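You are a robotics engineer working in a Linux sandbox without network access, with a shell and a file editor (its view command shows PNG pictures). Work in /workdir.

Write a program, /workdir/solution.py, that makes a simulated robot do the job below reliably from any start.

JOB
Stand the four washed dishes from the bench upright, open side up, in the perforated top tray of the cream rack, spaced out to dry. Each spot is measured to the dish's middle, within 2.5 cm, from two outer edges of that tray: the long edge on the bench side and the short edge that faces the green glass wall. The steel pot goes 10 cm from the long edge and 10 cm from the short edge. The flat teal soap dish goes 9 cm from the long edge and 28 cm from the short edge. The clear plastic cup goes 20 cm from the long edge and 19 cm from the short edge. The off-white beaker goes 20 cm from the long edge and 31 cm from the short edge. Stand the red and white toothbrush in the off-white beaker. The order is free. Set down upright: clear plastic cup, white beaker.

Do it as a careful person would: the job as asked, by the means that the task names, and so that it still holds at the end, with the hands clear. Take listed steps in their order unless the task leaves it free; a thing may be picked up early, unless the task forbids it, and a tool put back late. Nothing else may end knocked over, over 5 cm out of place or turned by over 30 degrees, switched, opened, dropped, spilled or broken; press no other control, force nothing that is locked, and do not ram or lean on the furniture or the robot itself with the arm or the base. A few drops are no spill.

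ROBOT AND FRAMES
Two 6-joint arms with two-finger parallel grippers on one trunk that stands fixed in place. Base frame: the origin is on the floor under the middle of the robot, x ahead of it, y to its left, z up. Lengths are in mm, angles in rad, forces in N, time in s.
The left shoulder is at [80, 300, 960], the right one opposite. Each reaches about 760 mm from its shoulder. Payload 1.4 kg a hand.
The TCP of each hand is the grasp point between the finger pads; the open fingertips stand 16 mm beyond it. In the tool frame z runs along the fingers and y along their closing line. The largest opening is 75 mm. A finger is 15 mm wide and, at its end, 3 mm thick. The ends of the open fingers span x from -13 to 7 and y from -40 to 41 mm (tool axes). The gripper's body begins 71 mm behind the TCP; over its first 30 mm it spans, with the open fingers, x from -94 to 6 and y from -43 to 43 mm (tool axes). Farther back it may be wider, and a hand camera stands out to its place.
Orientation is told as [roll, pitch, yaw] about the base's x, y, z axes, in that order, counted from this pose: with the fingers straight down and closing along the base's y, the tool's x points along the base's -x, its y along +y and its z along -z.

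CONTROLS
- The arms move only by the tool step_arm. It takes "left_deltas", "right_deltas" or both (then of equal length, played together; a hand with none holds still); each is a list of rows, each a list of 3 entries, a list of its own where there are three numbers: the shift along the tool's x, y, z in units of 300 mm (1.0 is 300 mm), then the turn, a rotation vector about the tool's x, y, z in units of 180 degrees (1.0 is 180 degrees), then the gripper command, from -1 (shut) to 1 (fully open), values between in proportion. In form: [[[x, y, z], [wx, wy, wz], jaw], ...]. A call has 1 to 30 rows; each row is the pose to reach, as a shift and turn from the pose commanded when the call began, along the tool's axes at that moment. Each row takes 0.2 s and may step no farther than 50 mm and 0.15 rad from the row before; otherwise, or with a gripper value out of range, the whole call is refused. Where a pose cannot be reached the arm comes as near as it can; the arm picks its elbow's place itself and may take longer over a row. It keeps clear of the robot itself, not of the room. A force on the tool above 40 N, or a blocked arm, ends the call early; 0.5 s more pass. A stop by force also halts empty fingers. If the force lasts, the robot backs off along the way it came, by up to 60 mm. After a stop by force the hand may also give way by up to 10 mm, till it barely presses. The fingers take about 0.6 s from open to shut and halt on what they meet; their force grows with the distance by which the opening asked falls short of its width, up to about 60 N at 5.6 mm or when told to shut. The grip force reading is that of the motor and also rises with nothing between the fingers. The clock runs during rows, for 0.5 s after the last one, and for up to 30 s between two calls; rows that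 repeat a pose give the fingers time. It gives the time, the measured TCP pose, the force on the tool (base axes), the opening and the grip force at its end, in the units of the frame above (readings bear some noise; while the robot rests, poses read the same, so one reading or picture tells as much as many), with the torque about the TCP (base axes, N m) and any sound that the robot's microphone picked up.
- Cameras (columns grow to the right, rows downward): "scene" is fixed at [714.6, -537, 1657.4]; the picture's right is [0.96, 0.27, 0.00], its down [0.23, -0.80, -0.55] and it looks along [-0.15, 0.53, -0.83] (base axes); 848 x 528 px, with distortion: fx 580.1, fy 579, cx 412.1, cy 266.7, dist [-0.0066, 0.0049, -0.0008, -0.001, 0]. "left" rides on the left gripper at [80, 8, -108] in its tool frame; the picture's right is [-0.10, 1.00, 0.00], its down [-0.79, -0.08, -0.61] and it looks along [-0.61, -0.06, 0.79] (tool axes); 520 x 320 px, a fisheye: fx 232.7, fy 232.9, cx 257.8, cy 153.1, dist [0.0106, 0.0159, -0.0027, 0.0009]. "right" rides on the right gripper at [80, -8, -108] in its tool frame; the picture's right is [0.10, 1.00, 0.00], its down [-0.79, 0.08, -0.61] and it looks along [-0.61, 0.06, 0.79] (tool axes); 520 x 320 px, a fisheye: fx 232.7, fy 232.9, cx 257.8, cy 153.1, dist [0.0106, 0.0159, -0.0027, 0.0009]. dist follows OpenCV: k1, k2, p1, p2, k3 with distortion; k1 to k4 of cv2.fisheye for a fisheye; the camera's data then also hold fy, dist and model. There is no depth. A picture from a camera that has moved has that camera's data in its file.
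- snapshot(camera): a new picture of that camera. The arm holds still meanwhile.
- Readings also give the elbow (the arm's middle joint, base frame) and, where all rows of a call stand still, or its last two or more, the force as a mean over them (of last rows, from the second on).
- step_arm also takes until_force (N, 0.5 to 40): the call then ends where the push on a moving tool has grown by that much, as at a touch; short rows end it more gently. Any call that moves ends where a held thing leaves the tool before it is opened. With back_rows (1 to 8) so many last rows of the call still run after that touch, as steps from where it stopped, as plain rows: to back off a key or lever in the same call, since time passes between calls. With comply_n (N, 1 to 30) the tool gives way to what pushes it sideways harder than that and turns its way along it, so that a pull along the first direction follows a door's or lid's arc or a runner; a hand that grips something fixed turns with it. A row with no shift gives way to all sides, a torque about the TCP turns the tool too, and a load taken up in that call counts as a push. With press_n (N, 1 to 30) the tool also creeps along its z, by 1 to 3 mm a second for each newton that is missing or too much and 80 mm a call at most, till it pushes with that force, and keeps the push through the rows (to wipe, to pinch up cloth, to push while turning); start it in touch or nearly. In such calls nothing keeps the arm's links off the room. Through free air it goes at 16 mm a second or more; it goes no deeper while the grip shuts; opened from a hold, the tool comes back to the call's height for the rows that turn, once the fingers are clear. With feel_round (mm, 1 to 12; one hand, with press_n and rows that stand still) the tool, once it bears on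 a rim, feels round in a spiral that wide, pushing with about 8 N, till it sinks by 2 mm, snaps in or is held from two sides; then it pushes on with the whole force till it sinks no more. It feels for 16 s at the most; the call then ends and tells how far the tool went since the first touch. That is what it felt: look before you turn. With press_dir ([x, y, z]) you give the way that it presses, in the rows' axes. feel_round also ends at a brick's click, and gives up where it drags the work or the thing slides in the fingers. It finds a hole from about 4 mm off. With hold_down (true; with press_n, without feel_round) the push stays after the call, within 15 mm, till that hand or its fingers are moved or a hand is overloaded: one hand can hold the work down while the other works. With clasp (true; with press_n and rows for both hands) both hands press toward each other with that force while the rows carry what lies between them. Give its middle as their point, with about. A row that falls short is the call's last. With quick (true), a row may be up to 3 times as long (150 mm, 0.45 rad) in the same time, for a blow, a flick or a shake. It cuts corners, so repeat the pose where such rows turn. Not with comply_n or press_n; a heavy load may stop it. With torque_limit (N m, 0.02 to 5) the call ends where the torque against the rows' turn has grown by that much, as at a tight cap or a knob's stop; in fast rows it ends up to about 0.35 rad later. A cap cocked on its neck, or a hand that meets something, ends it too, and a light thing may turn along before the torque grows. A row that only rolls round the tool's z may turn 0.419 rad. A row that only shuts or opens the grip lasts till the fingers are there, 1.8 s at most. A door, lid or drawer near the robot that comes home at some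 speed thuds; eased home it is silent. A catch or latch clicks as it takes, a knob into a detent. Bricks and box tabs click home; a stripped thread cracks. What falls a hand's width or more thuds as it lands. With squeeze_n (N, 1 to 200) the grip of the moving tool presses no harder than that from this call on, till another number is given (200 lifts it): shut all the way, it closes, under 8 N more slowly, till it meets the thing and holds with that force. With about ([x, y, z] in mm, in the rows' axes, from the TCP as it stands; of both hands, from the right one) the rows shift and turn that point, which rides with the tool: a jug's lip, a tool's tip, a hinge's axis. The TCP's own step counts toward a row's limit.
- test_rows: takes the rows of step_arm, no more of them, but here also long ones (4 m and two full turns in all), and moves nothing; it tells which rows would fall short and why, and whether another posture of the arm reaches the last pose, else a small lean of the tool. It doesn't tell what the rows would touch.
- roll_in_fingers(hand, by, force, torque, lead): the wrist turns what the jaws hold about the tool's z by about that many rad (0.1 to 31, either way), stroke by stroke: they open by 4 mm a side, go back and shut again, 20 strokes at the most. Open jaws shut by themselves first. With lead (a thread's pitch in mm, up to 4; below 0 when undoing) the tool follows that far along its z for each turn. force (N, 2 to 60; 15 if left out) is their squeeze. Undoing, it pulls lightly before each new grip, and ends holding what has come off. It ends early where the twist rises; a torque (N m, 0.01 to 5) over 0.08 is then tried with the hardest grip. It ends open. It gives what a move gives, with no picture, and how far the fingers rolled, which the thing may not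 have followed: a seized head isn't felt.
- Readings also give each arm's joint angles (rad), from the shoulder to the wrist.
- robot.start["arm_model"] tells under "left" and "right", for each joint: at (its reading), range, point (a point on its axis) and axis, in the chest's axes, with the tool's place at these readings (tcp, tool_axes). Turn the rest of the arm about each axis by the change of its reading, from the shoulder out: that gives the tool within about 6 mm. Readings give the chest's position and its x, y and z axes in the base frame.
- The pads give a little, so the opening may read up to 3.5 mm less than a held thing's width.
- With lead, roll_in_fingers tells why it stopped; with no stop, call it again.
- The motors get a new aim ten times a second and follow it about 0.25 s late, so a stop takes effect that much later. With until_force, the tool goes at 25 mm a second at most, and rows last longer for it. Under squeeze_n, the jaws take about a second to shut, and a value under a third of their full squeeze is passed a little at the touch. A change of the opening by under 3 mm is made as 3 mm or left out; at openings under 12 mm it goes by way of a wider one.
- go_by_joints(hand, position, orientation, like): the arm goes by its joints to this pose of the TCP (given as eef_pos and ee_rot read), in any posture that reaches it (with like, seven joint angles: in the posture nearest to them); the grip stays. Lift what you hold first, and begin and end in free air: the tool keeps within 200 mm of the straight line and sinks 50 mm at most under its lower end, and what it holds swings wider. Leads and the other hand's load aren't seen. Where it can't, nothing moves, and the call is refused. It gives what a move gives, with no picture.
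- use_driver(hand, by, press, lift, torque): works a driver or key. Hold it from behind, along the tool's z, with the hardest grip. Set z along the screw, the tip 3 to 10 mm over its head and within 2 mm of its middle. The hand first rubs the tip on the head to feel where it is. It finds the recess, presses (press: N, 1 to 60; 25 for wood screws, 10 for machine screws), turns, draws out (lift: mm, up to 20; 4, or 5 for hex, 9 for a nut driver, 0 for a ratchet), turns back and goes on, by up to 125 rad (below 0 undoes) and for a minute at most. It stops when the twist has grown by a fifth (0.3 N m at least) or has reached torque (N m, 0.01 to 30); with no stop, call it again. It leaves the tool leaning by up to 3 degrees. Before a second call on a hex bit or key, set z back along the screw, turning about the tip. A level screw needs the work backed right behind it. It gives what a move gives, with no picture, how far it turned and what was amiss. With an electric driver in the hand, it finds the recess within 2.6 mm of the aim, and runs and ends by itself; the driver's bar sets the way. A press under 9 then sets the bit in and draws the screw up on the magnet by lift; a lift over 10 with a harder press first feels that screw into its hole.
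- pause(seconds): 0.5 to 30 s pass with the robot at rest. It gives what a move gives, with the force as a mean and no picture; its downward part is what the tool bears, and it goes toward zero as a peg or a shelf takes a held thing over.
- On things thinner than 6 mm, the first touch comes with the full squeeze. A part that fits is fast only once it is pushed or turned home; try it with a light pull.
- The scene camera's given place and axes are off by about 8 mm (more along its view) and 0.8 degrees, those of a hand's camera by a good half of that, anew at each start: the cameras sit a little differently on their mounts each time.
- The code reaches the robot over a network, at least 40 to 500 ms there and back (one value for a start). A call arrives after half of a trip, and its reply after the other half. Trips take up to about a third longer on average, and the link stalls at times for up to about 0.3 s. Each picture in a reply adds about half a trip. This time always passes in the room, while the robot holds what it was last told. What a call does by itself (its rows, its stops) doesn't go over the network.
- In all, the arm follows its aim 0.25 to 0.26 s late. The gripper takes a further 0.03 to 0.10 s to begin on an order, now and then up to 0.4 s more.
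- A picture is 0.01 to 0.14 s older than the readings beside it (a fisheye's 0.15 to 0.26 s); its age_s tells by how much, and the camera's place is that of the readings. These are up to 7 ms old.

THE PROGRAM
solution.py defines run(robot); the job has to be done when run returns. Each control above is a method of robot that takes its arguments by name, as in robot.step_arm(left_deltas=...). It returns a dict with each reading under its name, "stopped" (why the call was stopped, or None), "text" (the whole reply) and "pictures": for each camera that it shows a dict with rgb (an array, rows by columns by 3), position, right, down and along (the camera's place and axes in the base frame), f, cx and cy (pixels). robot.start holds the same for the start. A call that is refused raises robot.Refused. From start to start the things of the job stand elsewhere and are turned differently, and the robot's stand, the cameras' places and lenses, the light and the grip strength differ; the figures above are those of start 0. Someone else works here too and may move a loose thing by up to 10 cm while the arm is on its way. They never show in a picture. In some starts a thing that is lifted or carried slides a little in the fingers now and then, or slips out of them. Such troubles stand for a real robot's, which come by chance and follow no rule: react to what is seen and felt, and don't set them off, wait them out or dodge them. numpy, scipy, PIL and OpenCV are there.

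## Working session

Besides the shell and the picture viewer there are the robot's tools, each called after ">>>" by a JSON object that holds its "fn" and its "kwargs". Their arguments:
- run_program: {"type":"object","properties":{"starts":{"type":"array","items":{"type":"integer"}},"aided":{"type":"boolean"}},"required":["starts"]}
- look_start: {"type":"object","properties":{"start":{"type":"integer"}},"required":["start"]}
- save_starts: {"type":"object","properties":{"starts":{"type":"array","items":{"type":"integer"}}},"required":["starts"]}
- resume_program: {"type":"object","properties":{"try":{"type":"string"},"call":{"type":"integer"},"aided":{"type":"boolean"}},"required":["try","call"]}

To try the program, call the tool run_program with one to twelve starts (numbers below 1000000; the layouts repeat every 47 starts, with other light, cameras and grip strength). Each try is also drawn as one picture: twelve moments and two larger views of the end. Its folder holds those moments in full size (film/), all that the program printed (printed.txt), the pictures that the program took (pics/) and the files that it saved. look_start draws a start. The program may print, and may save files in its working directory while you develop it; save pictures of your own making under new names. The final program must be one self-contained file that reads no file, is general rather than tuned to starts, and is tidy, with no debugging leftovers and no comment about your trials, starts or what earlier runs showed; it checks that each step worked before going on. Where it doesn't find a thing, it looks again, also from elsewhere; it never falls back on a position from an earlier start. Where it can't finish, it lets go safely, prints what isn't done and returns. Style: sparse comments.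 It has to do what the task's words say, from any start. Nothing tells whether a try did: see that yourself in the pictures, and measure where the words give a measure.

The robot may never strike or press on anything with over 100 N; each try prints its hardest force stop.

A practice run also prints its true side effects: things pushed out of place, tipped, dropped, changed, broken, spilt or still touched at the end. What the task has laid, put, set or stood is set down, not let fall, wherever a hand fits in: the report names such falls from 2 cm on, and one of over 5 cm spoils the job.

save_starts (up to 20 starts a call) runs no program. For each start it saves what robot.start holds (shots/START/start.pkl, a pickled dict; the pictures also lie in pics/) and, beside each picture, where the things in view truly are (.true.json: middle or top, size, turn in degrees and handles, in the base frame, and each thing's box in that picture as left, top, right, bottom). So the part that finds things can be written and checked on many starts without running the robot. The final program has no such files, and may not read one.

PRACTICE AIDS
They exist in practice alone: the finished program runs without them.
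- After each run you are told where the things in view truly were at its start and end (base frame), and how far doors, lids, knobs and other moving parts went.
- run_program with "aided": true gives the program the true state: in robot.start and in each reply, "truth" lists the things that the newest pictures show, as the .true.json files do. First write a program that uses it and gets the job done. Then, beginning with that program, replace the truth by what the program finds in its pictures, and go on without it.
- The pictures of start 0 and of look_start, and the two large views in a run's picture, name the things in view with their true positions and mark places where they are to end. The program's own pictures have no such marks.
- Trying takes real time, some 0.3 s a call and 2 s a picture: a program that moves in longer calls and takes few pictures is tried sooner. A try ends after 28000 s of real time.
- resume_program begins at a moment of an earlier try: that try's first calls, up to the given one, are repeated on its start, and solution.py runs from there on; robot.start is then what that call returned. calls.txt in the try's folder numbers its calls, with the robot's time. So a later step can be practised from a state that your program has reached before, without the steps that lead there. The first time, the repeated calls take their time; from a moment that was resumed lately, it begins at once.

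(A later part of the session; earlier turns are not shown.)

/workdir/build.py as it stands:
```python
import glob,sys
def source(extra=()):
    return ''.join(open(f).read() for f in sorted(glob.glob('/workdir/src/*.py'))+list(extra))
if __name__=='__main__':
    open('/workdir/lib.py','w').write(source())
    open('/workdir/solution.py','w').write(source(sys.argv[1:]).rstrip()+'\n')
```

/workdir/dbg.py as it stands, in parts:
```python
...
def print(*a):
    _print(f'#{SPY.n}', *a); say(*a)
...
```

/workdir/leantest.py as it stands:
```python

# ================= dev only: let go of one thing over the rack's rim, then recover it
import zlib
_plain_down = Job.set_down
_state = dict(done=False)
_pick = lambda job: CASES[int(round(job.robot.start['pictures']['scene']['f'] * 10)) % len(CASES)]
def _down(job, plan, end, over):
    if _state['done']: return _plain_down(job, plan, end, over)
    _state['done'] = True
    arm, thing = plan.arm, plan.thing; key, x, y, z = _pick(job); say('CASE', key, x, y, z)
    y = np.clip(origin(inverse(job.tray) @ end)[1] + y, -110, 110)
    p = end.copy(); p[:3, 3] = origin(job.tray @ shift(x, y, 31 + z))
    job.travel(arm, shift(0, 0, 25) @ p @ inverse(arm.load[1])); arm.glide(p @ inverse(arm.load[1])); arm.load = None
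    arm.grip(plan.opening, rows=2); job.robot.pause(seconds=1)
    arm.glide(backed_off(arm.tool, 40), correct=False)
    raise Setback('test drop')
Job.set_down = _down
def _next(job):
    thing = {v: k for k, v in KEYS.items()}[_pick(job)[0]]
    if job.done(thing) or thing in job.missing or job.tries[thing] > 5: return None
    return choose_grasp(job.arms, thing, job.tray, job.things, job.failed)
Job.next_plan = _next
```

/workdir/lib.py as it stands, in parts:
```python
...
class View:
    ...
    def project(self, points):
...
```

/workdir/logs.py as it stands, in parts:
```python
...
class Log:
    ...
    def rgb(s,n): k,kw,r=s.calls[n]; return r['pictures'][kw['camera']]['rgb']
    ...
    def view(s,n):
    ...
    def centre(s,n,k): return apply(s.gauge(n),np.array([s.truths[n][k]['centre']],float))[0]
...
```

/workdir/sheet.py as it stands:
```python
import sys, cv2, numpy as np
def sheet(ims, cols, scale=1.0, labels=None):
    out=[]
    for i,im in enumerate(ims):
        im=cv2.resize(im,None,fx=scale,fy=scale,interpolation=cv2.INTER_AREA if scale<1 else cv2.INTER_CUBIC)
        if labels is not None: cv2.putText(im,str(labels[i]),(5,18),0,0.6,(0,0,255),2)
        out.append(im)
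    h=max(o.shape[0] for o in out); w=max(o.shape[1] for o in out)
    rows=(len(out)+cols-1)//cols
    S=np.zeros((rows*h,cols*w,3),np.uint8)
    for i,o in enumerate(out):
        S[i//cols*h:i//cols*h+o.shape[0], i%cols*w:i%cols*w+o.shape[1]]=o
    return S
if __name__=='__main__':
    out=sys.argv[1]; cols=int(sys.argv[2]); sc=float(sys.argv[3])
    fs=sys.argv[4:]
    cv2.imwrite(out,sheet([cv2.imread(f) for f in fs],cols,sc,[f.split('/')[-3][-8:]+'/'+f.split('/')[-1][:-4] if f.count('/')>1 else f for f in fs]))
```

>>> {"fn": "run_program", "kwargs": {"starts": [1,4,2,3,26,27,11,31,22,0,7,12], "aided": true}}

```text
start 1: the program ran to its end; ended at 244 s after 98 calls; force stops 0; side effects: none; picture: runs/061_start1/film.png
truly, at the start (base frame, mm): steel pot middle [678.0, -160.0, 826.0], turned -90.0 degrees; top rack tray top [390.0, 50.0, 820.0], turned -90.0 degrees; soap dish middle [788.0, 324.0, 808.0], turned -90.0 degrees; clear dosing cup middle [647.0, -10.0, 835.0], turned -90.0 degrees; white beaker middle [631.0, 159.0, 843.0], turned -79.0 degrees; old toothbrush middle [665.0, 53.0, 805.0], turned -90.0 degrees; green bench drawer middle [754.0, 300.0, 669.0], slid to 0.0 (shut 0.0, open 330.0); yellow bench drawer middle [754.0, -247.0, 669.0], slid to 0.0 (shut 0.0, open 330.0)
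truly, at the end (base frame, mm): steel pot middle [427.0, -40.0, 846.0], turned -78.0 degrees; top rack tray top [390.0, 50.0, 820.0], turned -90.0 degrees; soap dish middle [788.0, 324.0, 808.0], turned -90.0 degrees; clear dosing cup middle [648.0, -10.0, 835.0], turned -90.0 degrees; white beaker middle [631.0, 159.0, 843.0], turned -79.0 degrees; old toothbrush middle [665.0, 53.0, 805.0], turned -90.0 degrees
truly, parts that move: green bench drawer slides from 0 (shut) to 330 (open) mm: 0 at the start, 0 to 0 on the way, 0 at the end; yellow bench drawer slides from 0 (shut) to 330 (open) mm: 0 at the start, 0 to 0 on the way, 0 at the end; frosted sliding door slides from 0 (shut) to 650 (open) mm: 650 at the start, 650 to 650 on the way, 650 at the end
#60 test drop
#98 Not done: soap dish, clear cup, beaker, toothbrush
#98 time 406 cpu 56

start 4: the program ran to its end; ended at 219 s after 100 calls; force stops 0; side effects: none; picture: runs/061_start4/film.png
truly, at the start (base frame, mm): steel pot middle [678.0, -260.0, 826.0], turned -90.0 degrees; top rack tray top [390.0, -50.0, 820.0], turned -90.0 degrees; soap dish middle [646.0, 159.0, 808.0], turned -90.0 degrees; clear dosing cup middle [647.0, -110.0, 835.0], turned -90.0 degrees; white beaker middle [687.0, 30.0, 843.0], turned 156.0 degrees; old toothbrush middle [665.0, -47.0, 805.0], turned -90.0 degrees; yellow bench drawer middle [754.0, -347.0, 669.0], slid to 0.0 (shut 0.0, open 330.0); green bench drawer middle [754.0, 200.0, 669.0], slid to 0.0 (shut 0.0, open 330.0)
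truly, at the end (base frame, mm): steel pot middle [425.0, -140.0, 846.0], turned -38.0 degrees; top rack tray top [390.0, -50.0, 820.0], turned -90.0 degrees; soap dish middle [646.0, 159.0, 808.0], turned -90.0 degrees; clear dosing cup middle [686.0, -91.0, 835.0], turned -106.0 degrees; white beaker middle [687.0, 30.0, 843.0], turned 156.0 degrees; old toothbrush middle [665.0, -47.0, 805.0], turned -90.0 degrees
truly, parts that move: yellow bench drawer slides from 0 (shut) to 330 (open) mm: 0 at the start, 0 to 0 on the way, 0 at the end; green bench drawer slides from 0 (shut) to 330 (open) mm: 0 at the start, 0 to 0 on the way, 0 at the end
#62 test drop
#100 Not done: soap dish, clear cup, beaker, toothbrush
#100 time 422 cpu 71

start 2: the program ran to its end; ended at 214 s after 96 calls; force stops 0; side effects: none; picture: runs/061_start2/film.png
truly, at the start (base frame, mm): steel pot middle [678.0, -160.0, 826.0], turned -90.0 degrees; top rack tray top [390.0, 50.0, 820.0], turned -90.0 degrees; soap dish middle [632.0, 163.0, 808.0], turned -90.0 degrees; clear dosing cup middle [647.0, -10.0, 835.0], turned -90.0 degrees; white beaker middle [747.0, 166.0, 843.0], turned 177.0 degrees; old toothbrush middle [665.0, 53.0, 805.0], turned -90.0 degrees; green bench drawer middle [754.0, 300.0, 669.0], slid to 0.0 (shut 0.0, open 330.0); yellow bench drawer middle [754.0, -247.0, 669.0], slid to 0.0 (shut 0.0, open 330.0)
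truly, at the end (base frame, mm): steel pot middle [430.0, -40.0, 846.0], turned -112.0 degrees; top rack tray top [390.0, 50.0, 820.0], turned -90.0 degrees; soap dish middle [632.0, 163.0, 808.0], turned -90.0 degrees; clear dosing cup middle [647.0, -10.0, 835.0], turned -90.0 degrees; white beaker middle [747.0, 166.0, 843.0], turned 177.0 degrees; old toothbrush middle [665.0, 53.0, 805.0], turned -90.0 degrees
truly, parts that move: green bench drawer slides from 0 (shut) to 330 (open) mm: 0 at the start, 0 to 0 on the way, 0 at the end; yellow bench drawer slides from 0 (shut) to 330 (open) mm: 0 at the start, 0 to 0 on the way, 0 at the end
#56 test drop
#96 Not done: soap dish, clear cup, beaker, toothbrush
#96 time 390 cpu 64

start 3: the program ran to its end; ended at 232 s after 96 calls; force stops 0; side effects: none; picture: runs/061_start3/film.png
truly, at the start (base frame, mm): steel pot middle [678.0, -260.0, 826.0], turned -90.0 degrees; top rack tray top [390.0, -50.0, 820.0], turned -90.0 degrees; soap dish middle [685.0, 150.0, 808.0], turned -90.0 degrees; clear dosing cup middle [647.0, -110.0, 835.0], turned -90.0 degrees; white beaker middle [650.0, 42.0, 843.0], turned -4.0 degrees; old toothbrush middle [665.0, -47.0, 805.0], turned -90.0 degrees; yellow bench drawer middle [754.0, -347.0, 669.0], slid to 0.0 (shut 0.0, open 330.0); green bench drawer middle [754.0, 200.0, 669.0], slid to 0.0 (shut 0.0, open 330.0)
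truly, at the end (base frame, mm): steel pot middle [428.0, -141.0, 846.0], turned 163.0 degrees; top rack tray top [390.0, -50.0, 820.0], turned -90.0 degrees; soap dish middle [685.0, 150.0, 808.0], turned -90.0 degrees; clear dosing cup middle [647.0, -110.0, 835.0], turned -90.0 degrees; white beaker middle [650.0, 42.0, 843.0], turned -4.0 degrees; old toothbrush middle [665.0, -47.0, 805.0], turned -90.0 degrees
truly, parts that move: yellow bench drawer slides from 0 (shut) to 330 (open) mm: 0 at the start, 0 to 0 on the way, 0 at the end; green bench drawer slides from 0 (shut) to 330 (open) mm: 0 at the start, 0 to 0 on the way, 0 at the end
#59 test drop
#96 Not done: soap dish, clear cup, beaker, toothbrush
#96 time 404 cpu 57

start 26: the program ran to its end; ended at 251 s after 127 calls; force stops 0; side effects: none; picture: runs/061_start26/film.png
truly, at the start (base frame, mm): steel pot middle [678.0, -210.0, 826.0], turned -90.0 degrees; top rack tray top [390.0, 0.0, 820.0], turned -90.0 degrees; soap dish middle [658.0, 351.0, 808.0], turned -90.0 degrees; clear dosing cup middle [647.0, -60.0, 835.0], turned -90.0 degrees; white beaker middle [699.0, 87.0, 843.0], turned -169.0 degrees; old toothbrush middle [665.0, 3.0, 805.0], turned -90.0 degrees; yellow bench drawer middle [754.0, -297.0, 669.0], slid to 0.0 (shut 0.0, open 330.0); green bench drawer middle [754.0, 250.0, 669.0], slid to 0.0 (shut 0.0, open 330.0)
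truly, at the end (base frame, mm): steel pot middle [678.0, -210.0, 826.0], turned -90.0 degrees; top rack tray top [390.0, 0.0, 820.0], turned -90.0 degrees; soap dish middle [437.0, 90.0, 828.0], turned -20.0 degrees; clear dosing cup middle [647.0, -60.0, 835.0], turned -90.0 degrees; white beaker middle [699.0, 87.0, 843.0], turned -169.0 degrees; old toothbrush middle [665.0, 3.0, 805.0], turned -90.0 degrees
truly, parts that move: yellow bench drawer slides from 0 (shut) to 330 (open) mm: 0 at the start, 0 to 0 on the way, 0 at the end; green bench drawer slides from 0 (shut) to 330 (open) mm: 0 at the start, 0 to 0 on the way, 0 at the end
#58 test drop
#82 STOPPED stopped in row 10 (left hand): the held thing left the tool; the commanded pose is now the measured one
#82 the soap dish has slipped out of the fingers
#91 the soap dish is not where it seemed to be
#127 Not done: clear cup, beaker, toothbrush, steel pot
#127 time 433 cpu 73

start 27: the program ran to its end; ended at 179 s after 89 calls; force stops 0; side effects: none; picture: runs/061_start27/film.png
truly, at the start (base frame, mm): steel pot middle [678.0, -260.0, 826.0], turned -90.0 degrees; top rack tray top [390.0, -50.0, 820.0], turned -90.0 degrees; soap dish middle [604.0, 115.0, 808.0], turned -90.0 degrees; clear dosing cup middle [647.0, -110.0, 835.0], turned -90.0 degrees; white beaker middle [697.0, 59.0, 843.0], turned 164.0 degrees; old toothbrush middle [665.0, -47.0, 805.0], turned -90.0 degrees; yellow bench drawer middle [754.0, -347.0, 669.0], slid to 0.0 (shut 0.0, open 330.0); green bench drawer middle [754.0, 200.0, 669.0], slid to 0.0 (shut 0.0, open 330.0)
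truly, at the end (base frame, mm): steel pot middle [678.0, -260.0, 826.0], turned -90.0 degrees; top rack tray top [390.0, -50.0, 820.0], turned -90.0 degrees; soap dish middle [440.0, 38.0, 828.0], turned 13.0 degrees; clear dosing cup middle [647.0, -110.0, 835.0], turned -90.0 degrees; white beaker middle [701.0, 60.0, 843.0], turned 165.0 degrees; old toothbrush middle [665.0, -47.0, 805.0], turned -90.0 degrees; frosted sliding door middle [61.0, -777.0, 1021.0], slid to 650.0 (shut 0.0, open 650.0)
truly, parts that move: yellow bench drawer slides from 0 (shut) to 330 (open) mm: 0 at the start, 0 to 0 on the way, 0 at the end; green bench drawer slides from 0 (shut) to 330 (open) mm: 0 at the start, 0 to 0 on the way, 0 at the end; frosted sliding door slides from 0 (shut) to 650 (open) mm: 650 at the start, 650 to 650 on the way, 650 at the end
#55 test drop
#89 Not done: clear cup, beaker, toothbrush, steel pot
#89 time 286 cpu 42

start 11: the program ran to its end; ended at 99 s after 45 calls; force stops 0; side effects: none; picture: runs/061_start11/film.png
truly, at the start (base frame, mm): steel pot middle [728.0, -260.0, 826.0], turned -90.0 degrees; top rack tray top [440.0, -50.0, 820.0], turned -90.0 degrees; soap dish middle [773.0, 286.0, 808.0], turned -90.0 degrees; clear dosing cup middle [697.0, -110.0, 835.0], turned -90.0 degrees; white beaker middle [627.0, 85.0, 843.0], turned 12.0 degrees; old toothbrush middle [715.0, -47.0, 805.0], turned -90.0 degrees
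truly, at the end (base frame, mm): steel pot middle [728.0, -260.0, 826.0], turned -90.0 degrees; top rack tray top [440.0, -50.0, 820.0], turned -90.0 degrees; soap dish middle [850.0, 350.0, 808.0], turned -90.0 degrees; clear dosing cup middle [697.0, -110.0, 835.0], turned -90.0 degrees; white beaker middle [627.0, 85.0, 843.0], turned 12.0 degrees; old toothbrush middle [715.0, -47.0, 805.0], turned -90.0 degrees
truly, parts that move: frosted sliding door slides from 0 (shut) to 650 (open) mm: 650 at the start, 650 to 650 on the way, 650 at the end; green bench drawer slides from 0 (shut) to 330 (open) mm: 0 at the start, 0 to 0 on the way, 0 at the end
#40 the soap dish has been moved
#45 Not done: soap dish, clear cup, beaker, toothbrush, steel pot
#45 time 124 cpu 17

start 31: the program ran to its end; ended at 253 s after 97 calls; force stops 0; side effects: none; picture: runs/061_start31/film.png
truly, at the start (base frame, mm): steel pot middle [678.0, -160.0, 826.0], turned -90.0 degrees; top rack tray top [390.0, 50.0, 820.0], turned -90.0 degrees; soap dish middle [784.0, 264.0, 808.0], turned -90.0 degrees; clear dosing cup middle [647.0, -10.0, 835.0], turned -90.0 degrees; white beaker middle [591.0, 128.0, 843.0], turned -50.0 degrees; old toothbrush middle [665.0, 53.0, 805.0], turned -90.0 degrees; green bench drawer middle [754.0, 300.0, 669.0], slid to 0.0 (shut 0.0, open 330.0); yellow bench drawer middle [754.0, -247.0, 669.0], slid to 0.0 (shut 0.0, open 330.0)
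truly, at the end (base frame, mm): steel pot middle [678.0, -160.0, 826.0], turned -90.0 degrees; top rack tray top [390.0, 50.0, 820.0], turned -90.0 degrees; soap dish middle [437.0, 139.0, 828.0], turned -121.0 degrees; clear dosing cup middle [647.0, -10.0, 835.0], turned -90.0 degrees; white beaker middle [591.0, 128.0, 843.0], turned -50.0 degrees; old toothbrush middle [665.0, 53.0, 805.0], turned -90.0 degrees
truly, parts that move: green bench drawer slides from 0 (shut) to 330 (open) mm: 0 at the start, 0 to 0 on the way, 0 at the end; yellow bench drawer slides from 0 (shut) to 330 (open) mm: 0 at the start, 0 to 0 on the way, 0 at the end; frosted sliding door slides from 0 (shut) to 650 (open) mm: 650 at the start, 650 to 650 on the way, 650 at the end
#58 test drop
#97 Not done: clear cup, beaker, toothbrush, steel pot
#97 time 456 cpu 77

start 22: the program ran to its end; ended at 256 s after 97 calls; force stops 0; side effects: none; picture: runs/061_start22/film.png
truly, at the start (base frame, mm): steel pot middle [678.0, -160.0, 826.0], turned -90.0 degrees; top rack tray top [390.0, 50.0, 820.0], turned -90.0 degrees; soap dish middle [640.0, 216.0, 808.0], turned -90.0 degrees; clear dosing cup middle [647.0, -10.0, 835.0], turned -90.0 degrees; white beaker middle [761.0, 195.0, 843.0], turned 32.0 degrees; old toothbrush middle [665.0, 53.0, 805.0], turned -90.0 degrees; green bench drawer middle [754.0, 300.0, 669.0], slid to 0.0 (shut 0.0, open 330.0); yellow bench drawer middle [754.0, -247.0, 669.0], slid to 0.0 (shut 0.0, open 330.0)
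truly, at the end (base frame, mm): steel pot middle [428.0, -37.0, 846.0], turned -82.0 degrees; top rack tray top [390.0, 50.0, 820.0], turned -90.0 degrees; soap dish middle [640.0, 216.0, 808.0], turned -90.0 degrees; clear dosing cup middle [760.0, 27.0, 835.0], turned -18.0 degrees; white beaker middle [761.0, 195.0, 843.0], turned 32.0 degrees; old toothbrush middle [665.0, 60.0, 805.0], turned -84.0 degrees
truly, parts that move: green bench drawer slides from 0 (shut) to 330 (open) mm: 0 at the start, 0 to 0 on the way, 0 at the end; yellow bench drawer slides from 0 (shut) to 330 (open) mm: 0 at the start, 0 to 0 on the way, 0 at the end; frosted sliding door slides from 0 (shut) to 650 (open) mm: 650 at the start, 650 to 650 on the way, 650 at the end
#58 test drop
#97 Not done: soap dish, clear cup, beaker, toothbrush
#97 time 434 cpu 65

start 0: the program ran to its end; ended at 172 s after 64 calls; force stops 0; side effects: brush cup tipped; picture: runs/061_start0/film.png
truly, at the start (base frame, mm): steel pot middle [678.0, -260.0, 826.0], turned -90.0 degrees; top rack tray top [390.0, -50.0, 820.0], turned -90.0 degrees; soap dish middle [748.0, 224.0, 808.0], turned -90.0 degrees; clear dosing cup middle [647.0, -110.0, 835.0], turned -90.0 degrees; white beaker middle [737.0, 40.0, 843.0], turned 60.0 degrees; old toothbrush middle [665.0, -47.0, 805.0], turned -90.0 degrees; yellow bench drawer middle [754.0, -347.0, 669.0], slid to 0.0 (shut 0.0, open 330.0); green bench drawer middle [754.0, 200.0, 669.0], slid to 0.0 (shut 0.0, open 330.0)
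truly, at the end (base frame, mm): steel pot middle [678.0, -260.0, 826.0], turned -90.0 degrees; top rack tray top [390.0, -50.0, 820.0], turned -90.0 degrees; soap dish middle [748.0, 224.0, 808.0], turned -90.0 degrees; clear dosing cup middle [647.0, -110.0, 835.0], turned -90.0 degrees; white beaker middle [630.0, -12.0, 828.0], turned 83.0 degrees; old toothbrush middle [665.0, -47.0, 805.0], turned -90.0 degrees
truly, parts that move: yellow bench drawer slides from 0 (shut) to 330 (open) mm: 0 at the start, 0 to 0 on the way, 0 at the end; green bench drawer slides from 0 (shut) to 330 (open) mm: 0 at the start, 0 to 0 on the way, 0 at the end
#56 test drop
#64 Not done: soap dish, clear cup, beaker, toothbrush, steel pot
#64 time 317 cpu 52

start 7: the program ran to its end; ended at 209 s after 101 calls; force stops 0; side effects: none; picture: runs/061_start7/film.png
truly, at the start (base frame, mm): steel pot middle [678.0, -260.0, 826.0], turned -90.0 degrees; top rack tray top [390.0, -50.0, 820.0], turned -90.0 degrees; soap dish middle [708.0, 211.0, 808.0], turned -90.0 degrees; clear dosing cup middle [647.0, -110.0, 835.0], turned -90.0 degrees; white beaker middle [703.0, 34.0, 843.0], turned 105.0 degrees; old toothbrush middle [665.0, -47.0, 805.0], turned -90.0 degrees; yellow bench drawer middle [754.0, -347.0, 669.0], slid to 0.0 (shut 0.0, open 330.0); green bench drawer middle [754.0, 200.0, 669.0], slid to 0.0 (shut 0.0, open 330.0)
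truly, at the end (base frame, mm): steel pot middle [678.0, -260.0, 826.0], turned -90.0 degrees; top rack tray top [390.0, -50.0, 820.0], turned -90.0 degrees; soap dish middle [708.0, 211.0, 808.0], turned -90.0 degrees; clear dosing cup middle [647.0, -110.0, 835.0], turned -90.0 degrees; white beaker middle [325.0, 68.0, 863.0], turned 47.0 degrees; old toothbrush middle [665.0, -47.0, 805.0], turned -90.0 degrees
truly, parts that move: yellow bench drawer slides from 0 (shut) to 330 (open) mm: 0 at the start, 0 to 0 on the way, 0 at the end; green bench drawer slides from 0 (shut) to 330 (open) mm: 0 at the start, 0 to 0 on the way, 0 at the end; frosted sliding door slides from 0 (shut) to 650 (open) mm: 650 at the start, 650 to 650 on the way, 650 at the end
#51 the left arm cannot reach that far
#101 Not done: soap dish, clear cup, toothbrush, steel pot
#101 time 302 cpu 31

start 12: the program ran to its end; ended at 186 s after 73 calls; force stops 0; side effects: dose cup tipped; picture: runs/061_start12/film.png
truly, at the start (base frame, mm): steel pot middle [678.0, -160.0, 826.0], turned -90.0 degrees; top rack tray top [390.0, 50.0, 820.0], turned -90.0 degrees; soap dish middle [580.0, 228.0, 808.0], turned -90.0 degrees; clear dosing cup middle [647.0, -10.0, 835.0], turned -90.0 degrees; white beaker middle [711.0, 150.0, 843.0], turned 19.0 degrees; old toothbrush middle [665.0, 53.0, 805.0], turned -90.0 degrees; green bench drawer middle [754.0, 300.0, 669.0], slid to 0.0 (shut 0.0, open 330.0); yellow bench drawer middle [754.0, -247.0, 669.0], slid to 0.0 (shut 0.0, open 330.0)
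truly, at the end (base frame, mm): steel pot middle [678.0, -160.0, 826.0], turned -90.0 degrees; top rack tray top [390.0, 50.0, 820.0], turned -90.0 degrees; soap dish middle [580.0, 228.0, 808.0], turned -90.0 degrees; clear dosing cup middle [565.0, -77.0, 827.0], turned 71.0 degrees; white beaker middle [760.0, 115.0, 843.0], turned 20.0 degrees; old toothbrush middle [665.0, 51.0, 805.0], turned -95.0 degrees
truly, parts that move: green bench drawer slides from 0 (shut) to 330 (open) mm: 0 at the start, 0 to 0 on the way, 0 at the end; yellow bench drawer slides from 0 (shut) to 330 (open) mm: 0 at the start, 0 to 0 on the way, 0 at the end; frosted sliding door slides from 0 (shut) to 650 (open) mm: 650 at the start, 650 to 650 on the way, 650 at the end
#41 the beaker has been moved
#65 the left arm cannot reach that far
#73 Not done: soap dish, clear cup, beaker, toothbrush, steel pot
#73 time 368 cpu 63
```

```bash
cd /workdir; for s in 0 12; do echo == $s; grep -v "send\|unchanged" runs/061_start$s/dbg.txt | sed -n '/CASE/,$p' | cut -c1-260; done; for s in 1 4 2 3 22 26 27 31; do echo == $s; grep -v "send\|unchanged\|agreed" runs/061_start$s/dbg.txt | sed -n '/CASE/,$p' | grep "CASE\|locate\|PLAN\|fit\|grip 0" | cut -c1-200 | head -14; done
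```

```text
== 0
#50 CASE beaker 150 0 8
#54 grip 75.0 gap 74.6 F 0.5 miss [0.9 0.1 1.5]
#56 test drop
#57 grip 75.0 gap 74.6 F 0.2 miss [-1.1  0.1  1.2]
#61 agreed beaker 0.32 [214.0, 47.0, -3.0] False
#61 agreed beaker 0.31 [249.0, 28.0, -11.0] False
#61 agreed beaker 0.31 [267.0, 22.0, -11.0] False
#61 locate beaker  stayed 0.00 ([199.0, 44.0, 6.0], 'upright', np.False_, 'surprise', True)
#63 agreed beaker 0.38 [197.0, 44.0, 6.0] False
#63 agreed beaker 0.38 [199.0, 44.0, 6.0] False
#63 agreed beaker 0.29 [280.0, 32.0, 6.0] False
#63 agreed beaker 0.22 [195.0, 14.0, 6.0] False
#63 fit 2 beaker q 0.23 seen 57 ev 4.5 moved [ 1.5  0.1  1.   0.3 -0.8 -0.7] err [-39.4  -4.8  18.9] tilt 88/39
#63 agreed beaker 0.19 [223.0, 48.0, -6.0] False
#63 fit 2 beaker q 0.31 seen 52 ev 8.7 moved [-1.4  4.2  2.5 -5.6 -1.3 -0.4] err [ 249.5 -160.1   22.4] tilt 88/21
#63 agreed beaker 0.07 [475.0, -127.0, -9.0] False
#63 fit 2 beaker q 0.37 seen 60 ev 13.6 moved [-1.  -0.2  0.2 -0.6  0.2 -1.4] err [ 242.6 -155.8   21.2] tilt 88/28
#63 agreed beaker 0.07 [463.0, -119.0, -8.0] False
#63 fit 2 beaker q 0.29 seen 51 ev 7.5 moved [-2.7  5.9  0.2 -0.4 -0.1 -1.3] err [-178.3  145.6   40.1] tilt 88/55
#63 agreed beaker 0.06 [27.0, 183.0, 24.0] False
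#63 fit 2 beaker q 0.25 seen 48 ev 4.9 moved [-2.7 -4.2  4.8 -6.3  2.7 -4.1] err [-164.3   99.6   33.5] tilt 88/62
#63 agreed beaker 0.04 [44.0, 118.0, 62.0] False
#63 fit 2 beaker q 0.22 seen 40 ev 2.8 moved [ 1.6 -1.5  1.6  4.  -4.   1.9] err [-155.2  101.4   36.5] tilt 88/48
#63 agreed beaker 0.05 [103.0, 165.0, 16.0] False
#63 fit 2 beaker q 0.31 seen 59 ev 9.7 moved [  1.4   3.  -11.7  -1.2   1.7  -0.5] err [-6.9 -5.9  8.9] tilt 88/46
#63 agreed beaker 0.26 [212.0, 53.0, -13.0] False
#63 fit 2 beaker q 0.23 seen 52 ev 4.6 moved [-3.8  1.6 -2.6  0.8  1.8 -3.6] err [ 11.1 -23.8  18.3] tilt 88/21
#63 agreed beaker 0.2 [249.0, 29.0, -13.0] False
#63 fit 2 beaker q 0.23 seen 54 ev 4.5 moved [-5.1 -5.3 -3.9 -2.7  2.2 -6.4] err [ 20.6 -24.6  17.6] tilt 88/20
#63 agreed beaker 0.18 [266.0, 27.0, -14.0] False
#63 locate beaker hand stayed 0.00 ([197.0, 44.0, 6.0], 'upright', np.False_, 'surprise', True)
#64 SURVEY [('dish', [358.0, 274.0, -20.0], 'err [-0.1 -0.3  0.5] tilt 0/0'), ('beaker', [197.0, 44.0, 6.0], 'err [-2.  -1.8 -0.4] tilt 88/88'), ('pot', [287.0, -210.0, -20.0], 'err [-0.7 -0.2 -0.2] tilt 0/0'), ('toothbrush', [276.0, 0.0, -20.0], 'err [0.6 0.4
#64 PLAN beaker None
#64 Not done: soap dish, clear cup, beaker, toothbrush, steel pot
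#64 time 317 cpu 52
== 12
#60 CASE cup 118 0 8
#64 grip 75.0 gap 74.8 F 0.0 miss [ 1.6 -0.9  3. ]
#65 the left arm cannot reach that far
#66 grip 75.0 gap 74.8 F 0.0 miss [ 1.6 -0.9  3.1]
#70 agreed clear cup 0.36 [199.0, -120.0, -7.0] False
#70 agreed clear cup 0.32 [168.0, -113.0, -8.0] False
#70 agreed clear cup 0.36 [194.0, -133.0, -10.0] False
#70 locate clear cup  stayed 0.00 ([143.0, -114.0, 2.0], 'upright', np.False_, 'surprise', True)
#72 agreed clear cup 0.06 [496.0, 592.0, 2.0] False
#72 agreed clear cup 0.06 [484.0, 593.0, 2.0] False
#72 agreed clear cup 0.5 [143.0, -114.0, 2.0] False
#72 agreed clear cup 0.24 [146.0, -104.0, 2.0] False
#72 fit 2 clear cup q 0.19 seen 51 ev 2.0 moved [ 1.6 -1.6 -0.2  3.3  0.3  0.5] err [ 355.5 -310.5    9.7] tilt 84/18
#72 agreed clear cup 0.06 [523.0, -430.0, -17.0] False
#72 fit 2 clear cup q 0.35 seen 48 ev 10.2 moved [-0.9 -0.3 -4.7 -1.5  0.3  2.5] err [ 6.2 -8.  10.1] tilt 84/42
#72 agreed clear cup 0.36 [200.0, -120.0, -9.0] False
#72 fit 2 clear cup q 0.27 seen 54 ev 6.7 moved [-1.8 -0.5 -0.1  0.3 -0.9 -0.8] err [ 14.7 -11.4  13. ] tilt 84/47
#72 agreed clear cup 0.16 [164.0, -138.0, -4.0] False
#72 fit 2 clear cup q 0.36 seen 48 ev 10.6 moved [ 1.   0.5 -4.1  1.1  1.3  0.6] err [ 7.5 -7.   8.3] tilt 84/43
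#72 agreed clear cup 0.34 [201.0, -119.0, -11.0] False
#72 fit 2 clear cup q 0.27 seen 51 ev 6.3 moved [-0.8  0.5  0.4  0.7  1.4  0.6] err [-8.3 -6.4 14.6] tilt 84/34
#72 agreed clear cup 0.28 [169.0, -114.0, -8.0] False
#72 fit 2 clear cup q 0.29 seen 49 ev 7.0 moved [-1.5  1.1  0.8 -2.1 -0.7  1.3] err [  4.7 -14.   15.1] tilt 84/29
#72 agreed clear cup 0.27 [196.0, -135.0, -9.0] False
#72 locate clear cup hand stayed 0.00 ([143.0, -114.0, 2.0], 'upright', np.False_, 'surprise', True)
#73 SURVEY [('dish', [190.0, 178.0, -20.0], 'err [0.2 0.2 0.5] tilt 0/0'), ('beaker', [370.0, 66.0, -20.0], 'err [ 0.   1.  -0.8] tilt 0/0'), ('pot', [287.0, -211.0, -20.0], 'err [-1.4 -0.8 -0.2] tilt 0/0'), ('toothbrush', [276.0, -1.0, -20.0], 'err [1.7 1.3 0
#73 PLAN clear cup None
#73 Not done: soap dish, clear cup, beaker, toothbrush, steel pot
#73 time 368 cpu 63
== 1
#54 CASE pot 160 0 8
#65 locate steel pot  stayed 0.01 ([146.0, -110.0, 29.0], 'upright', np.False_, 'surprise', True)
#67 fit 2 steel pot q 0.32 seen 46 ev 8.1 moved [-3.  -1.3  1.3  0.2  0.7  1. ] err [ 18.6  11.  -23.4] tilt 17/19
#67 fit 2 steel pot q 0.47 seen 50 ev 16.8 moved [-4.9 -0.9  9.2  0.9 -5.8  0.8] err [-1.5 -1.3 -4.6] tilt 17/18
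#67 fit 2 steel pot q 0.17 seen 39 ev 0.7 moved [ 1.5  1.7 -0.3 -1.8 -0.   2.2] err [-57.  -31.6  17.5] tilt 17/53
#67 fit 2 steel pot q 0.37 seen 42 ev 9.7 moved [-0.2 -0.1 -0.2 -0.3  0.  -1.8] err [-4.  -8.7 -1.9] tilt 17/49
#67 fit 2 steel pot q 0.35 seen 49 ev 10.1 moved [-1.  -4.4  4.6 -5.3  0.2  1.5] err [-3.5 -1.7  4. ] tilt 17/51
#67 fit 2 steel pot q 0.28 seen 44 ev 6.2 moved [ 1.9  2.7  0.5  5.4 -3.1 -1.7] err [-4.5 -6.6 -7.6] tilt 17/36
#67 locate steel pot hand stayed 0.02 ([155.0, -92.0, 20.0], 'upright', np.False_, 'surprise', True)
#68 PLAN steel pot ('right', 'firm True open 48.56 place 0.0 tilt 32 askew 0', [-57.0, 34.0, 40.0])
#72 fit 2 steel pot q 0.50 seen 47 ev 17.1 moved [-0.4  1.9  0.6  0.6 -1.2  0.1] err [-2.3  0.4 -3.8] tilt 17/17
#75 fit 2 steel pot q 0.45 seen 45 ev 14.0 moved [-0.2  0.2  0.1 -0.1 -0.3  0.4] err [-2.6  0.6 -3.6] tilt 17/17
#79 grip 0 gap 5.4 F 54.0 miss [ 3.9  1.2 -1.8]
#83 fit 2 steel pot q 0.47 seen 42 ev 14.3 moved [-5.9 -1.5  2.3 -0.9  2.9 -0.8] err [ 1.   0.8 -0.5] tilt 18/19
== 4
#56 CASE pot 160 0 8
#67 locate steel pot  stayed 0.02 ([160.0, -91.0, 15.0], 'upright', np.False_, 'surprise', True)
#67 locate clear cup  stayed 0.05 ([298.0, -42.0, -20.0], 'upright', np.True_, 'surprise', False)
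#69 fit 2 steel pot q 0.50 seen 43 ev 15.6 moved [-4.1 -1.4  0.8  0.5 -0.  -0.7] err [ 1.3 -0.3 -1.1] tilt 36/33
#69 fit 2 steel pot q 0.31 seen 46 ev 7.8 moved [-0.5  1.1  0.5 -0.2  3.3 -6.2] err [ 21.8  13.9 -15.2] tilt 36/24
#69 fit 2 steel pot q 0.46 seen 48 ev 15.3 moved [-14.   -1.9   6.    0.2   6.2  -4.3] err [ 1.1  1.2 -3.8] tilt 36/31
#69 fit 2 steel pot q 0.39 seen 43 ev 10.9 moved [-0.3 -0.4 -4.2  0.1  0.6 -0.9] err [2.1 3.  6.1] tilt 36/51
#69 fit 2 steel pot q 0.50 seen 43 ev 15.6 moved [ 1.2  2.  -3.   0.5 -1.7  0.2] err [ 1.3 -0.4 -1. ] tilt 36/33
#69 fit 2 steel pot q 0.35 seen 48 ev 10.2 moved [-0.5  1.3 -0.3  2.5 -0.6  1. ] err [5.2 0.5 3.6] tilt 36/39
#69 locate steel pot hand stayed 0.00 ([160.0, -90.0, 14.0], 'upright', np.False_, 'surprise', True)
#70 PLAN steel pot ('right', 'firm True open 48.56 place 0.0 tilt 27 askew 0', [-43.0, 51.0, 39.0])
#74 fit 2 steel pot q 0.48 seen 51 ev 17.3 moved [-1.3 -0.7 -2.2 -0.5  2.2  0.6] err [-0.2 -0.8 -2.7] tilt 36/35
#77 fit 2 steel pot q 0.42 seen 48 ev 13.7 moved [ 0.1 -0.9  0.2 -0.4  0.2 -1.3] err [ 0.1 -1.5 -2.7] tilt 36/36
#83 grip 0 gap 6.3 F 55.8 miss [ 5.9  0.9 -6.6]
== 2
#50 CASE pot 105 0 8
#61 locate steel pot  stayed 0.00 ([103.0, -92.0, 16.0], 'upright', np.False_, 'surprise', True)
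#63 fit 2 steel pot q 0.48 seen 51 ev 17.3 moved [ 5.6 -2.2 -3.  -0.7 -0.9  3.3] err [0.4 1.2 0. ] tilt 21/25
#63 fit 2 steel pot q 0.49 seen 50 ev 17.7 moved [-3.6 -0.7  3.8  0.9  3.7 -2.6] err [ 0.5  1.1 -0.3] tilt 21/25
#63 fit 2 steel pot q 0.27 seen 54 ev 6.7 moved [-0.4  0.5 -0.2 -1.1  2.8  5.7] err [-5.6  0.3 -3.3] tilt 21/22
#63 locate steel pot hand stayed 0.00 False
#66 fit 2 steel pot q 0.44 seen 46 ev 13.7 moved [10.8  0.  -8.9 -1.2 -4.  -0.3] err [-1.  -0.6 -7.1] tilt 21/22
#66 fit 2 steel pot q 0.44 seen 46 ev 13.8 moved [ 0.9  1.5 -2.3  0.6  0.8  1.6] err [-0.9 -0.3 -7.4] tilt 21/22
#66 fit 2 steel pot q 0.30 seen 42 ev 6.6 moved [-0.5  1.4  1.   2.1  0.4  3.7] err [-6.3 -0.3 -1.8] tilt 21/20
#66 locate steel pot hand stayed 0.00 ([103.0, -94.0, 14.0], 'upright', np.False_, 'surprise', True)
#67 PLAN steel pot ('left', 'firm True open 48.56 place 0.0 tilt 26 askew 0', [64.0, -17.0, 39.0])
#71 fit 2 steel pot q 0.47 seen 50 ev 16.5 moved [-4.5 -1.1  5.7  1.6  1.2 -1.9] err [ 1.   0.6 -0.5] tilt 21/23
#74 fit 2 steel pot q 0.43 seen 49 ev 14.5 moved [ 0.6 -2.3 -0.1 -0.5 -0.4 -1. ] err [ 1.2  2.6 -0.6] tilt 21/22
#77 grip 0 gap 6.2 F 54.7 miss [ 3.5 -1.7  3.3]
== 3
#53 CASE pot 105 0 8
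#64 locate steel pot  stayed 0.00 ([105.0, -101.0, 15.0], 'upright', np.False_, 'surprise', True)
#66 fit 2 steel pot q 0.19 seen 28 ev 1.3 moved [ 1.1  1.6  0.4 -0.1  0.1  2. ] err [ 80.4  66.6 -13.7] tilt 23/29
#66 fit 2 steel pot q 0.49 seen 50 ev 17.5 moved [-0.8  1.   0.3  1.3  1.2 -0.4] err [-0.6 -0.7 -2. ] tilt 23/23
#66 fit 2 steel pot q 0.33 seen 48 ev 8.8 moved [-2.5  2.1 -3.5  3.2 -2.2 -2.5] err [-4.9  3.1  2.9] tilt 23/29
#66 fit 2 steel pot q 0.46 seen 52 ev 16.6 moved [  6.7  -8.9 -12.4  -5.5 -13.    5.3] err [-0.9 -1.1 -0.8] tilt 23/24
#66 fit 2 steel pot q 0.48 seen 50 ev 17.2 moved [ 7.3  8.2 -4.4  0.4 -1.5 -2. ] err [-0.7 -0.6 -0.9] tilt 23/24
#66 fit 2 steel pot q 0.49 seen 50 ev 17.5 moved [-4.  -5.2  3.3 -0.8  1.  -3. ] err [-0.6 -0.7 -2. ] tilt 23/23
#66 fit 2 steel pot q 0.27 seen 41 ev 5.2 moved [-5.7 -2.   0.6  0.3  0.1 -2.4] err [-13.2  -0.3  17.8] tilt 23/41
#66 locate steel pot hand stayed 0.00 ([107.0, -97.0, 22.0], 'upright', np.False_, 'surprise', True)
#67 PLAN steel pot ('right', 'firm True open 48.56 place 0.0 tilt 22 askew 0', [-28.0, 60.0, 39.0])
#71 fit 2 steel pot q 0.51 seen 51 ev 19.1 moved [ 1.8  0.2 -1.1 -0.  -1.1  0.7] err [-1.7 -1.2 -2.4] tilt 23/23
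#74 fit 2 steel pot q 0.48 seen 48 ev 16.4 moved [-0.5  1.7 -0.3  0.   0.2 -1.8] err [-1.2 -2.9 -2.4] tilt 23/23
#77 grip 0 gap 6.5 F 47.3 miss [-3.   1.3 -2. ]
== 22
#52 CASE pot 178 0 8
#63 locate steel pot  stayed 0.01 ([180.0, -80.0, 6.0], 'upright', np.False_, 'surprise', True)
#63 locate clear cup  stayed 0.03 ([370.0, -24.0, -20.0], 'upright', np.True_, 'surprise', False)
#65 fit 2 steel pot q 0.52 seen 57 ev 21.8 moved [ 3.9  4.2 -0.9  0.8 -0.3 -4.8] err [-0.9 -1.6 -1.6] tilt 28/27
#65 fit 2 steel pot q 0.30 seen 57 ev 9.0 moved [ 2.3  2.8 -0.9  1.   1.1 -3.9] err [-16.3 -15.1   6.6] tilt 28/43
#65 fit 2 steel pot q 0.51 seen 57 ev 21.5 moved [-12.5  -5.6   3.1   1.4   1.   -1.1] err [-0.4 -1.  -2.3] tilt 28/27
#65 fit 2 steel pot q 0.52 seen 57 ev 21.8 moved [ 0.  -0.6 -2.4 -1.5  0.1 -3.9] err [-0.8 -1.5 -1.7] tilt 28/27
#65 fit 2 steel pot q 0.31 seen 42 ev 7.1 moved [ 2.2  2.2  0.7  2.3 -2.3  2.2] err [3.1 0.7 8.7] tilt 28/34
#65 fit 2 steel pot q 0.41 seen 50 ev 13.7 moved [ 1.7 -1.1  0.4 -1.5 -2.1  0.9] err [4.2 0.5 1.2] tilt 28/22
#65 locate steel pot hand stayed 0.00 ([180.0, -81.0, 5.0], 'upright', np.False_, 'surprise', True)
#66 PLAN steel pot ('right', 'firm True open 48.56 place 0.0 tilt 42 askew 0', [-63.0, 22.0, 39.0])
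#70 fit 2 steel pot q 0.53 seen 40 ev 15.8 moved [ 1.6  0.7  1.5 -0.8 -0.2  4.7] err [ 1.6  0.  -1.6] tilt 28/27
#73 fit 2 steel pot q 0.46 seen 38 ev 12.6 moved [-0.9 -2.4  2.4  0.5 -0.2  4.6] err [ 1.9 -2.7  0.9] tilt 28/27
#78 grip 0 gap 7.5 F 48.3 miss [ 1.5  0.1 -3.3]
== 26
#52 CASE dish 150 0 8
#63 locate soap dish  stayed 0.00 ([167.0, 69.0, 5.0], 'upright', np.False_, 'surprise', True)
#65 fit 2 soap dish q 0.50 seen 64 ev 23.2 moved [ 1.8 -3.  -2.4  0.8 -2.2  2.1] err [ 3.7 -0.3  5.4] tilt 0/15
#65 fit 2 soap dish q 0.38 seen 64 ev 15.3 moved [-2.9 -4.1  0.  -0.2 -0.5  0.9] err [ 0.6 11.6 33.6] tilt 0/43
#65 fit 2 soap dish q 0.40 seen 59 ev 15.0 moved [ 1.3 -1.8  0.1 -0.1 -0.5 -4. ] err [-1.3 -1.6 35.7] tilt 0/43
#65 fit 2 soap dish q 0.50 seen 64 ev 23.2 moved [ 2.7  2.3 -3.4  0.   0.5  0.5] err [ 3.3 -0.7  5.7] tilt 0/15
#65 fit 2 soap dish q 0.43 seen 64 ev 18.5 moved [  6.8   1.6 -10.7  -6.9   2.4  -1.2] err [-2.9 -8.6 14.8] tilt 0/20
#65 fit 2 soap dish q 0.35 seen 56 ev 11.5 moved [-0.2  0.1  0.2  0.6 -1.6 -0.8] err [ -9.8 -24.5  34.8] tilt 0/41
#65 locate soap dish hand stayed 0.00 ([176.0, 81.0, -15.0], 'upright', np.False_, 'surprise', True)
#66 PLAN soap dish ('left', 'firm True open 31 place 0.1 tilt 22 askew 0', [0.0, 61.0, 23.0])
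#70 fit 2 soap dish q 0.53 seen 45 ev 18.1 moved [ 3.5  1.3 -1.3 -1.3  0.3 -2.4] err [6.3 1.  3.5] tilt 0/15
#73 fit 2 soap dish q 0.50 seen 36 ev 13.4 moved [ 1.7  1.5 -1.9 -0.8 -3.3  1.4] err [7.  2.6 1.4] tilt 0/12
#81 grip 0 gap 2.2 F 30.3 miss [-0.3 -1.  -1.9]
#87 PLAN soap dish ('left', 'firm True open 31 place 0.0 tilt 19 askew 0', [-15.0, 61.0, 23.0])
== 27
#49 CASE dish 150 0 8
#60 locate soap dish  stayed 0.04 ([207.0, 91.0, -20.0], 'upright', np.True_, 'surprise', False)
#60 PLAN soap dish ('left', 'firm True open 31 place 0.0 tilt 35 askew 0', [42.0, 22.0, 23.0])
#64 fit 1 soap dish q 0.55 seen 21 ev 9.2 moved [ 0.2  1.2 -1.4  0.   0.  -1.9] err [ 0.7 -0.7 -0.9] tilt 0/0
#67 fit 1 soap dish q 0.55 seen 16 ev 7.2 moved [-1.1  0.5 -0.7  0.   0.   0.8] err [-0.3 -1.5 -1.6] tilt 0/0
#71 grip 0 gap 2.0 F 22.3 miss [ 4.4 -1.7  0.7]
#74 fit 2 soap dish q 0.55 seen 23 ev 10.0 moved [-3.6  8.4  4.2 -0.3  6.3 -3.4] err [-1.9 -0.6 -0.5] tilt 5/5
#74 fit 2 soap dish q 0.56 seen 23 ev 10.4 moved [-3.1  9.1  4.5 -0.2  6.7 -3.7] err [-2.2  0.2 -0.2] tilt 5/5
#78 fit 2 soap dish q 0.56 seen 23 ev 10.3 moved [-0.1  0.1  0.  -0.1  0.5  0. ] err [-1.3 -2.  -0.8] tilt 0/1
#78 fit 2 soap dish q 0.55 seen 24 ev 10.4 moved [-0.6 -0.8 -0.5 -0.2  1.2  0.4] err [-0.5 -2.4 -1.3] tilt 0/2
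== 31
#52 CASE dish 115 0 8
#63 locate soap dish  stayed 0.00 ([97.0, 87.0, 12.0], 'upright', np.False_, 'surprise', True)
#65 fit 2 soap dish q 0.25 seen 33 ev 3.6 moved [-0.  -1.1  0.8  0.   1.1 -2.7] err [68.  19.4  4.2] tilt 27/55
#65 fit 2 soap dish q 0.35 seen 26 ev 5.6 moved [ 1.   1.9  0.1 -1.   0.1  3.2] err [ 72.7 -26.9  -9.9] tilt 27/54
#65 fit 2 soap dish q 0.29 seen 33 ev 4.8 moved [ 3.4  0.7 -0.6 -0.4  0.1 -0.4] err [83.9  1.6  6.6] tilt 27/55
#65 fit 2 soap dish q 0.32 seen 51 ev 9.3 moved [-1.5  1.1  1.5 -1.8  3.   3.6] err [-9.8 -6.7  6.5] tilt 27/27
#65 fit 2 soap dish q 0.50 seen 52 ev 19.1 moved [ 2.1  0.1 -0.4 -2.6 -3.1  7.7] err [0.9 1.7 0.9] tilt 27/23
#65 fit 2 soap dish q 0.30 seen 50 ev 7.6 moved [-1.7 -1.3 -4.2 -0.9 -4.4  0.9] err [-10.4   7.    9. ] tilt 27/35
#65 fit 2 soap dish q 0.50 seen 52 ev 19.0 moved [ 2.9 -0.3 -1.4 -1.2 -0.5 -5.1] err [2.3 1.9 2.4] tilt 27/22
#65 fit 2 soap dish q 0.51 seen 50 ev 18.7 moved [-2.2 -1.5  1.9  0.9  1.2  6.1] err [-0.7 -1.9 -2.1] tilt 27/22
#65 fit 2 soap dish q 0.26 seen 52 ev 6.0 moved [-0.6  0.7  1.1  0.9 -3.6 -5. ] err [11.1 27.2 10.6] tilt 27/29
#65 locate soap dish hand stayed 0.00 ([102.0, 92.0, 19.0], 'upright', np.False_, 'surprise', True)
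#66 PLAN soap dish ('left', 'firm True open 31 place 0.0 tilt 42 askew 0', [42.0, 6.0, 22.0])
#70 fit 2 soap dish q 0.51 seen 61 ev 22.7 moved [ 0.1 -0.2  0.2  0.2  0.1 -1.6] err [2.1 2.1 2.5] tilt 27/23
```

```bash
cd /workdir && python3 build.py && cat strip.py && cat > t_lean2.py <<'EOF'
from logs import *
from sheet import sheet
ims=[];lab=[]
for run,key,ns in [('061_start0','beaker',(61,63)),('061_start12','cup',(70,72)),('061_start26','dish',(63,65)),('061_start26','dish',(69,70))]:
    g=Log(run); st=g.L['state']
    for n in ns:
        c=g.centre(n,key); v=g.view(n); u=v.project(c[None])[0]
        im=cv2.resize(g.rgb(n)[...,::-1],None,fx=2,fy=2,interpolation=cv2.INTER_CUBIC)
        ims.append(cv2.getRectSubPix(im,(400,320),tuple((u*2).tolist()))); lab.append(f'{run[4:]}#{n}')
    print(run,g.truths[ns[-1]][key])
cv2.imwrite('v/a.png',sheet(ims,4,labels=lab))
EOF
python3 t_lean2.py
```

```text
from logs import *
def strip(run,ns,cols=4,sc=1.0,half=190):
    g=Log(run); ims=[];lab=[]
    for n in ns:
        if isinstance(n,tuple): n,c=n
        else: c=(0,0,60)
        im=g.rgb(n)[...,::-1]
        if g.cam(n)=='scene':
            u=g.view(n).project(apply(g.tray,np.array([c],float)))[0]; im=cv2.getRectSubPix(cv2.resize(im,None,fx=1.4,fy=1.4,interpolation=cv2.INTER_CUBIC),(390,300),tuple((u*1.4).tolist()))
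        else: im=cv2.copyMakeBorder(cv2.resize(im,(390,240)),30,30,0,0,0)
        ims.append(im); lab.append(f'{run[9:]}#{n}')
    return ims,lab
def show(*specs,cols=4):
    I=[];L=[]
    for s in specs: a,b=strip(*s); I+=a; L+=b
    cv2.imwrite('/workdir/v/a.png',sheet(I,cols,labels=L))
061_start0 {'name': 'white beaker', 'centre': [630.0, -12.0, 828.0], 'size': [62.0, 60.0, 85.0], 'yaw': 83.0, 'tilt': 88, 'foot_top_z': [784.0, 873.0]}
061_start12 {'name': 'clear dosing cup', 'centre': [565.0, -77.0, 827.0], 'size': [62.0, 60.0, 70.0], 'yaw': 71.0, 'tilt': 84, 'foot_top_z': [783.0, 871.0]}
061_start26 {'name': 'soap dish', 'centre': [565.0, 82.0, 808.0], 'size': [122.0, 82.0, 17.0], 'yaw': -88.0, 'tilt': 0, 'foot_top_z': [800.0, 817.0]}
061_start26 {'name': 'soap dish', 'centre': [565.0, 82.0, 808.0], 'size': [122.0, 82.0, 17.0], 'yaw': -88.0, 'tilt': 0, 'foot_top_z': [800.0, 817.0]}
```

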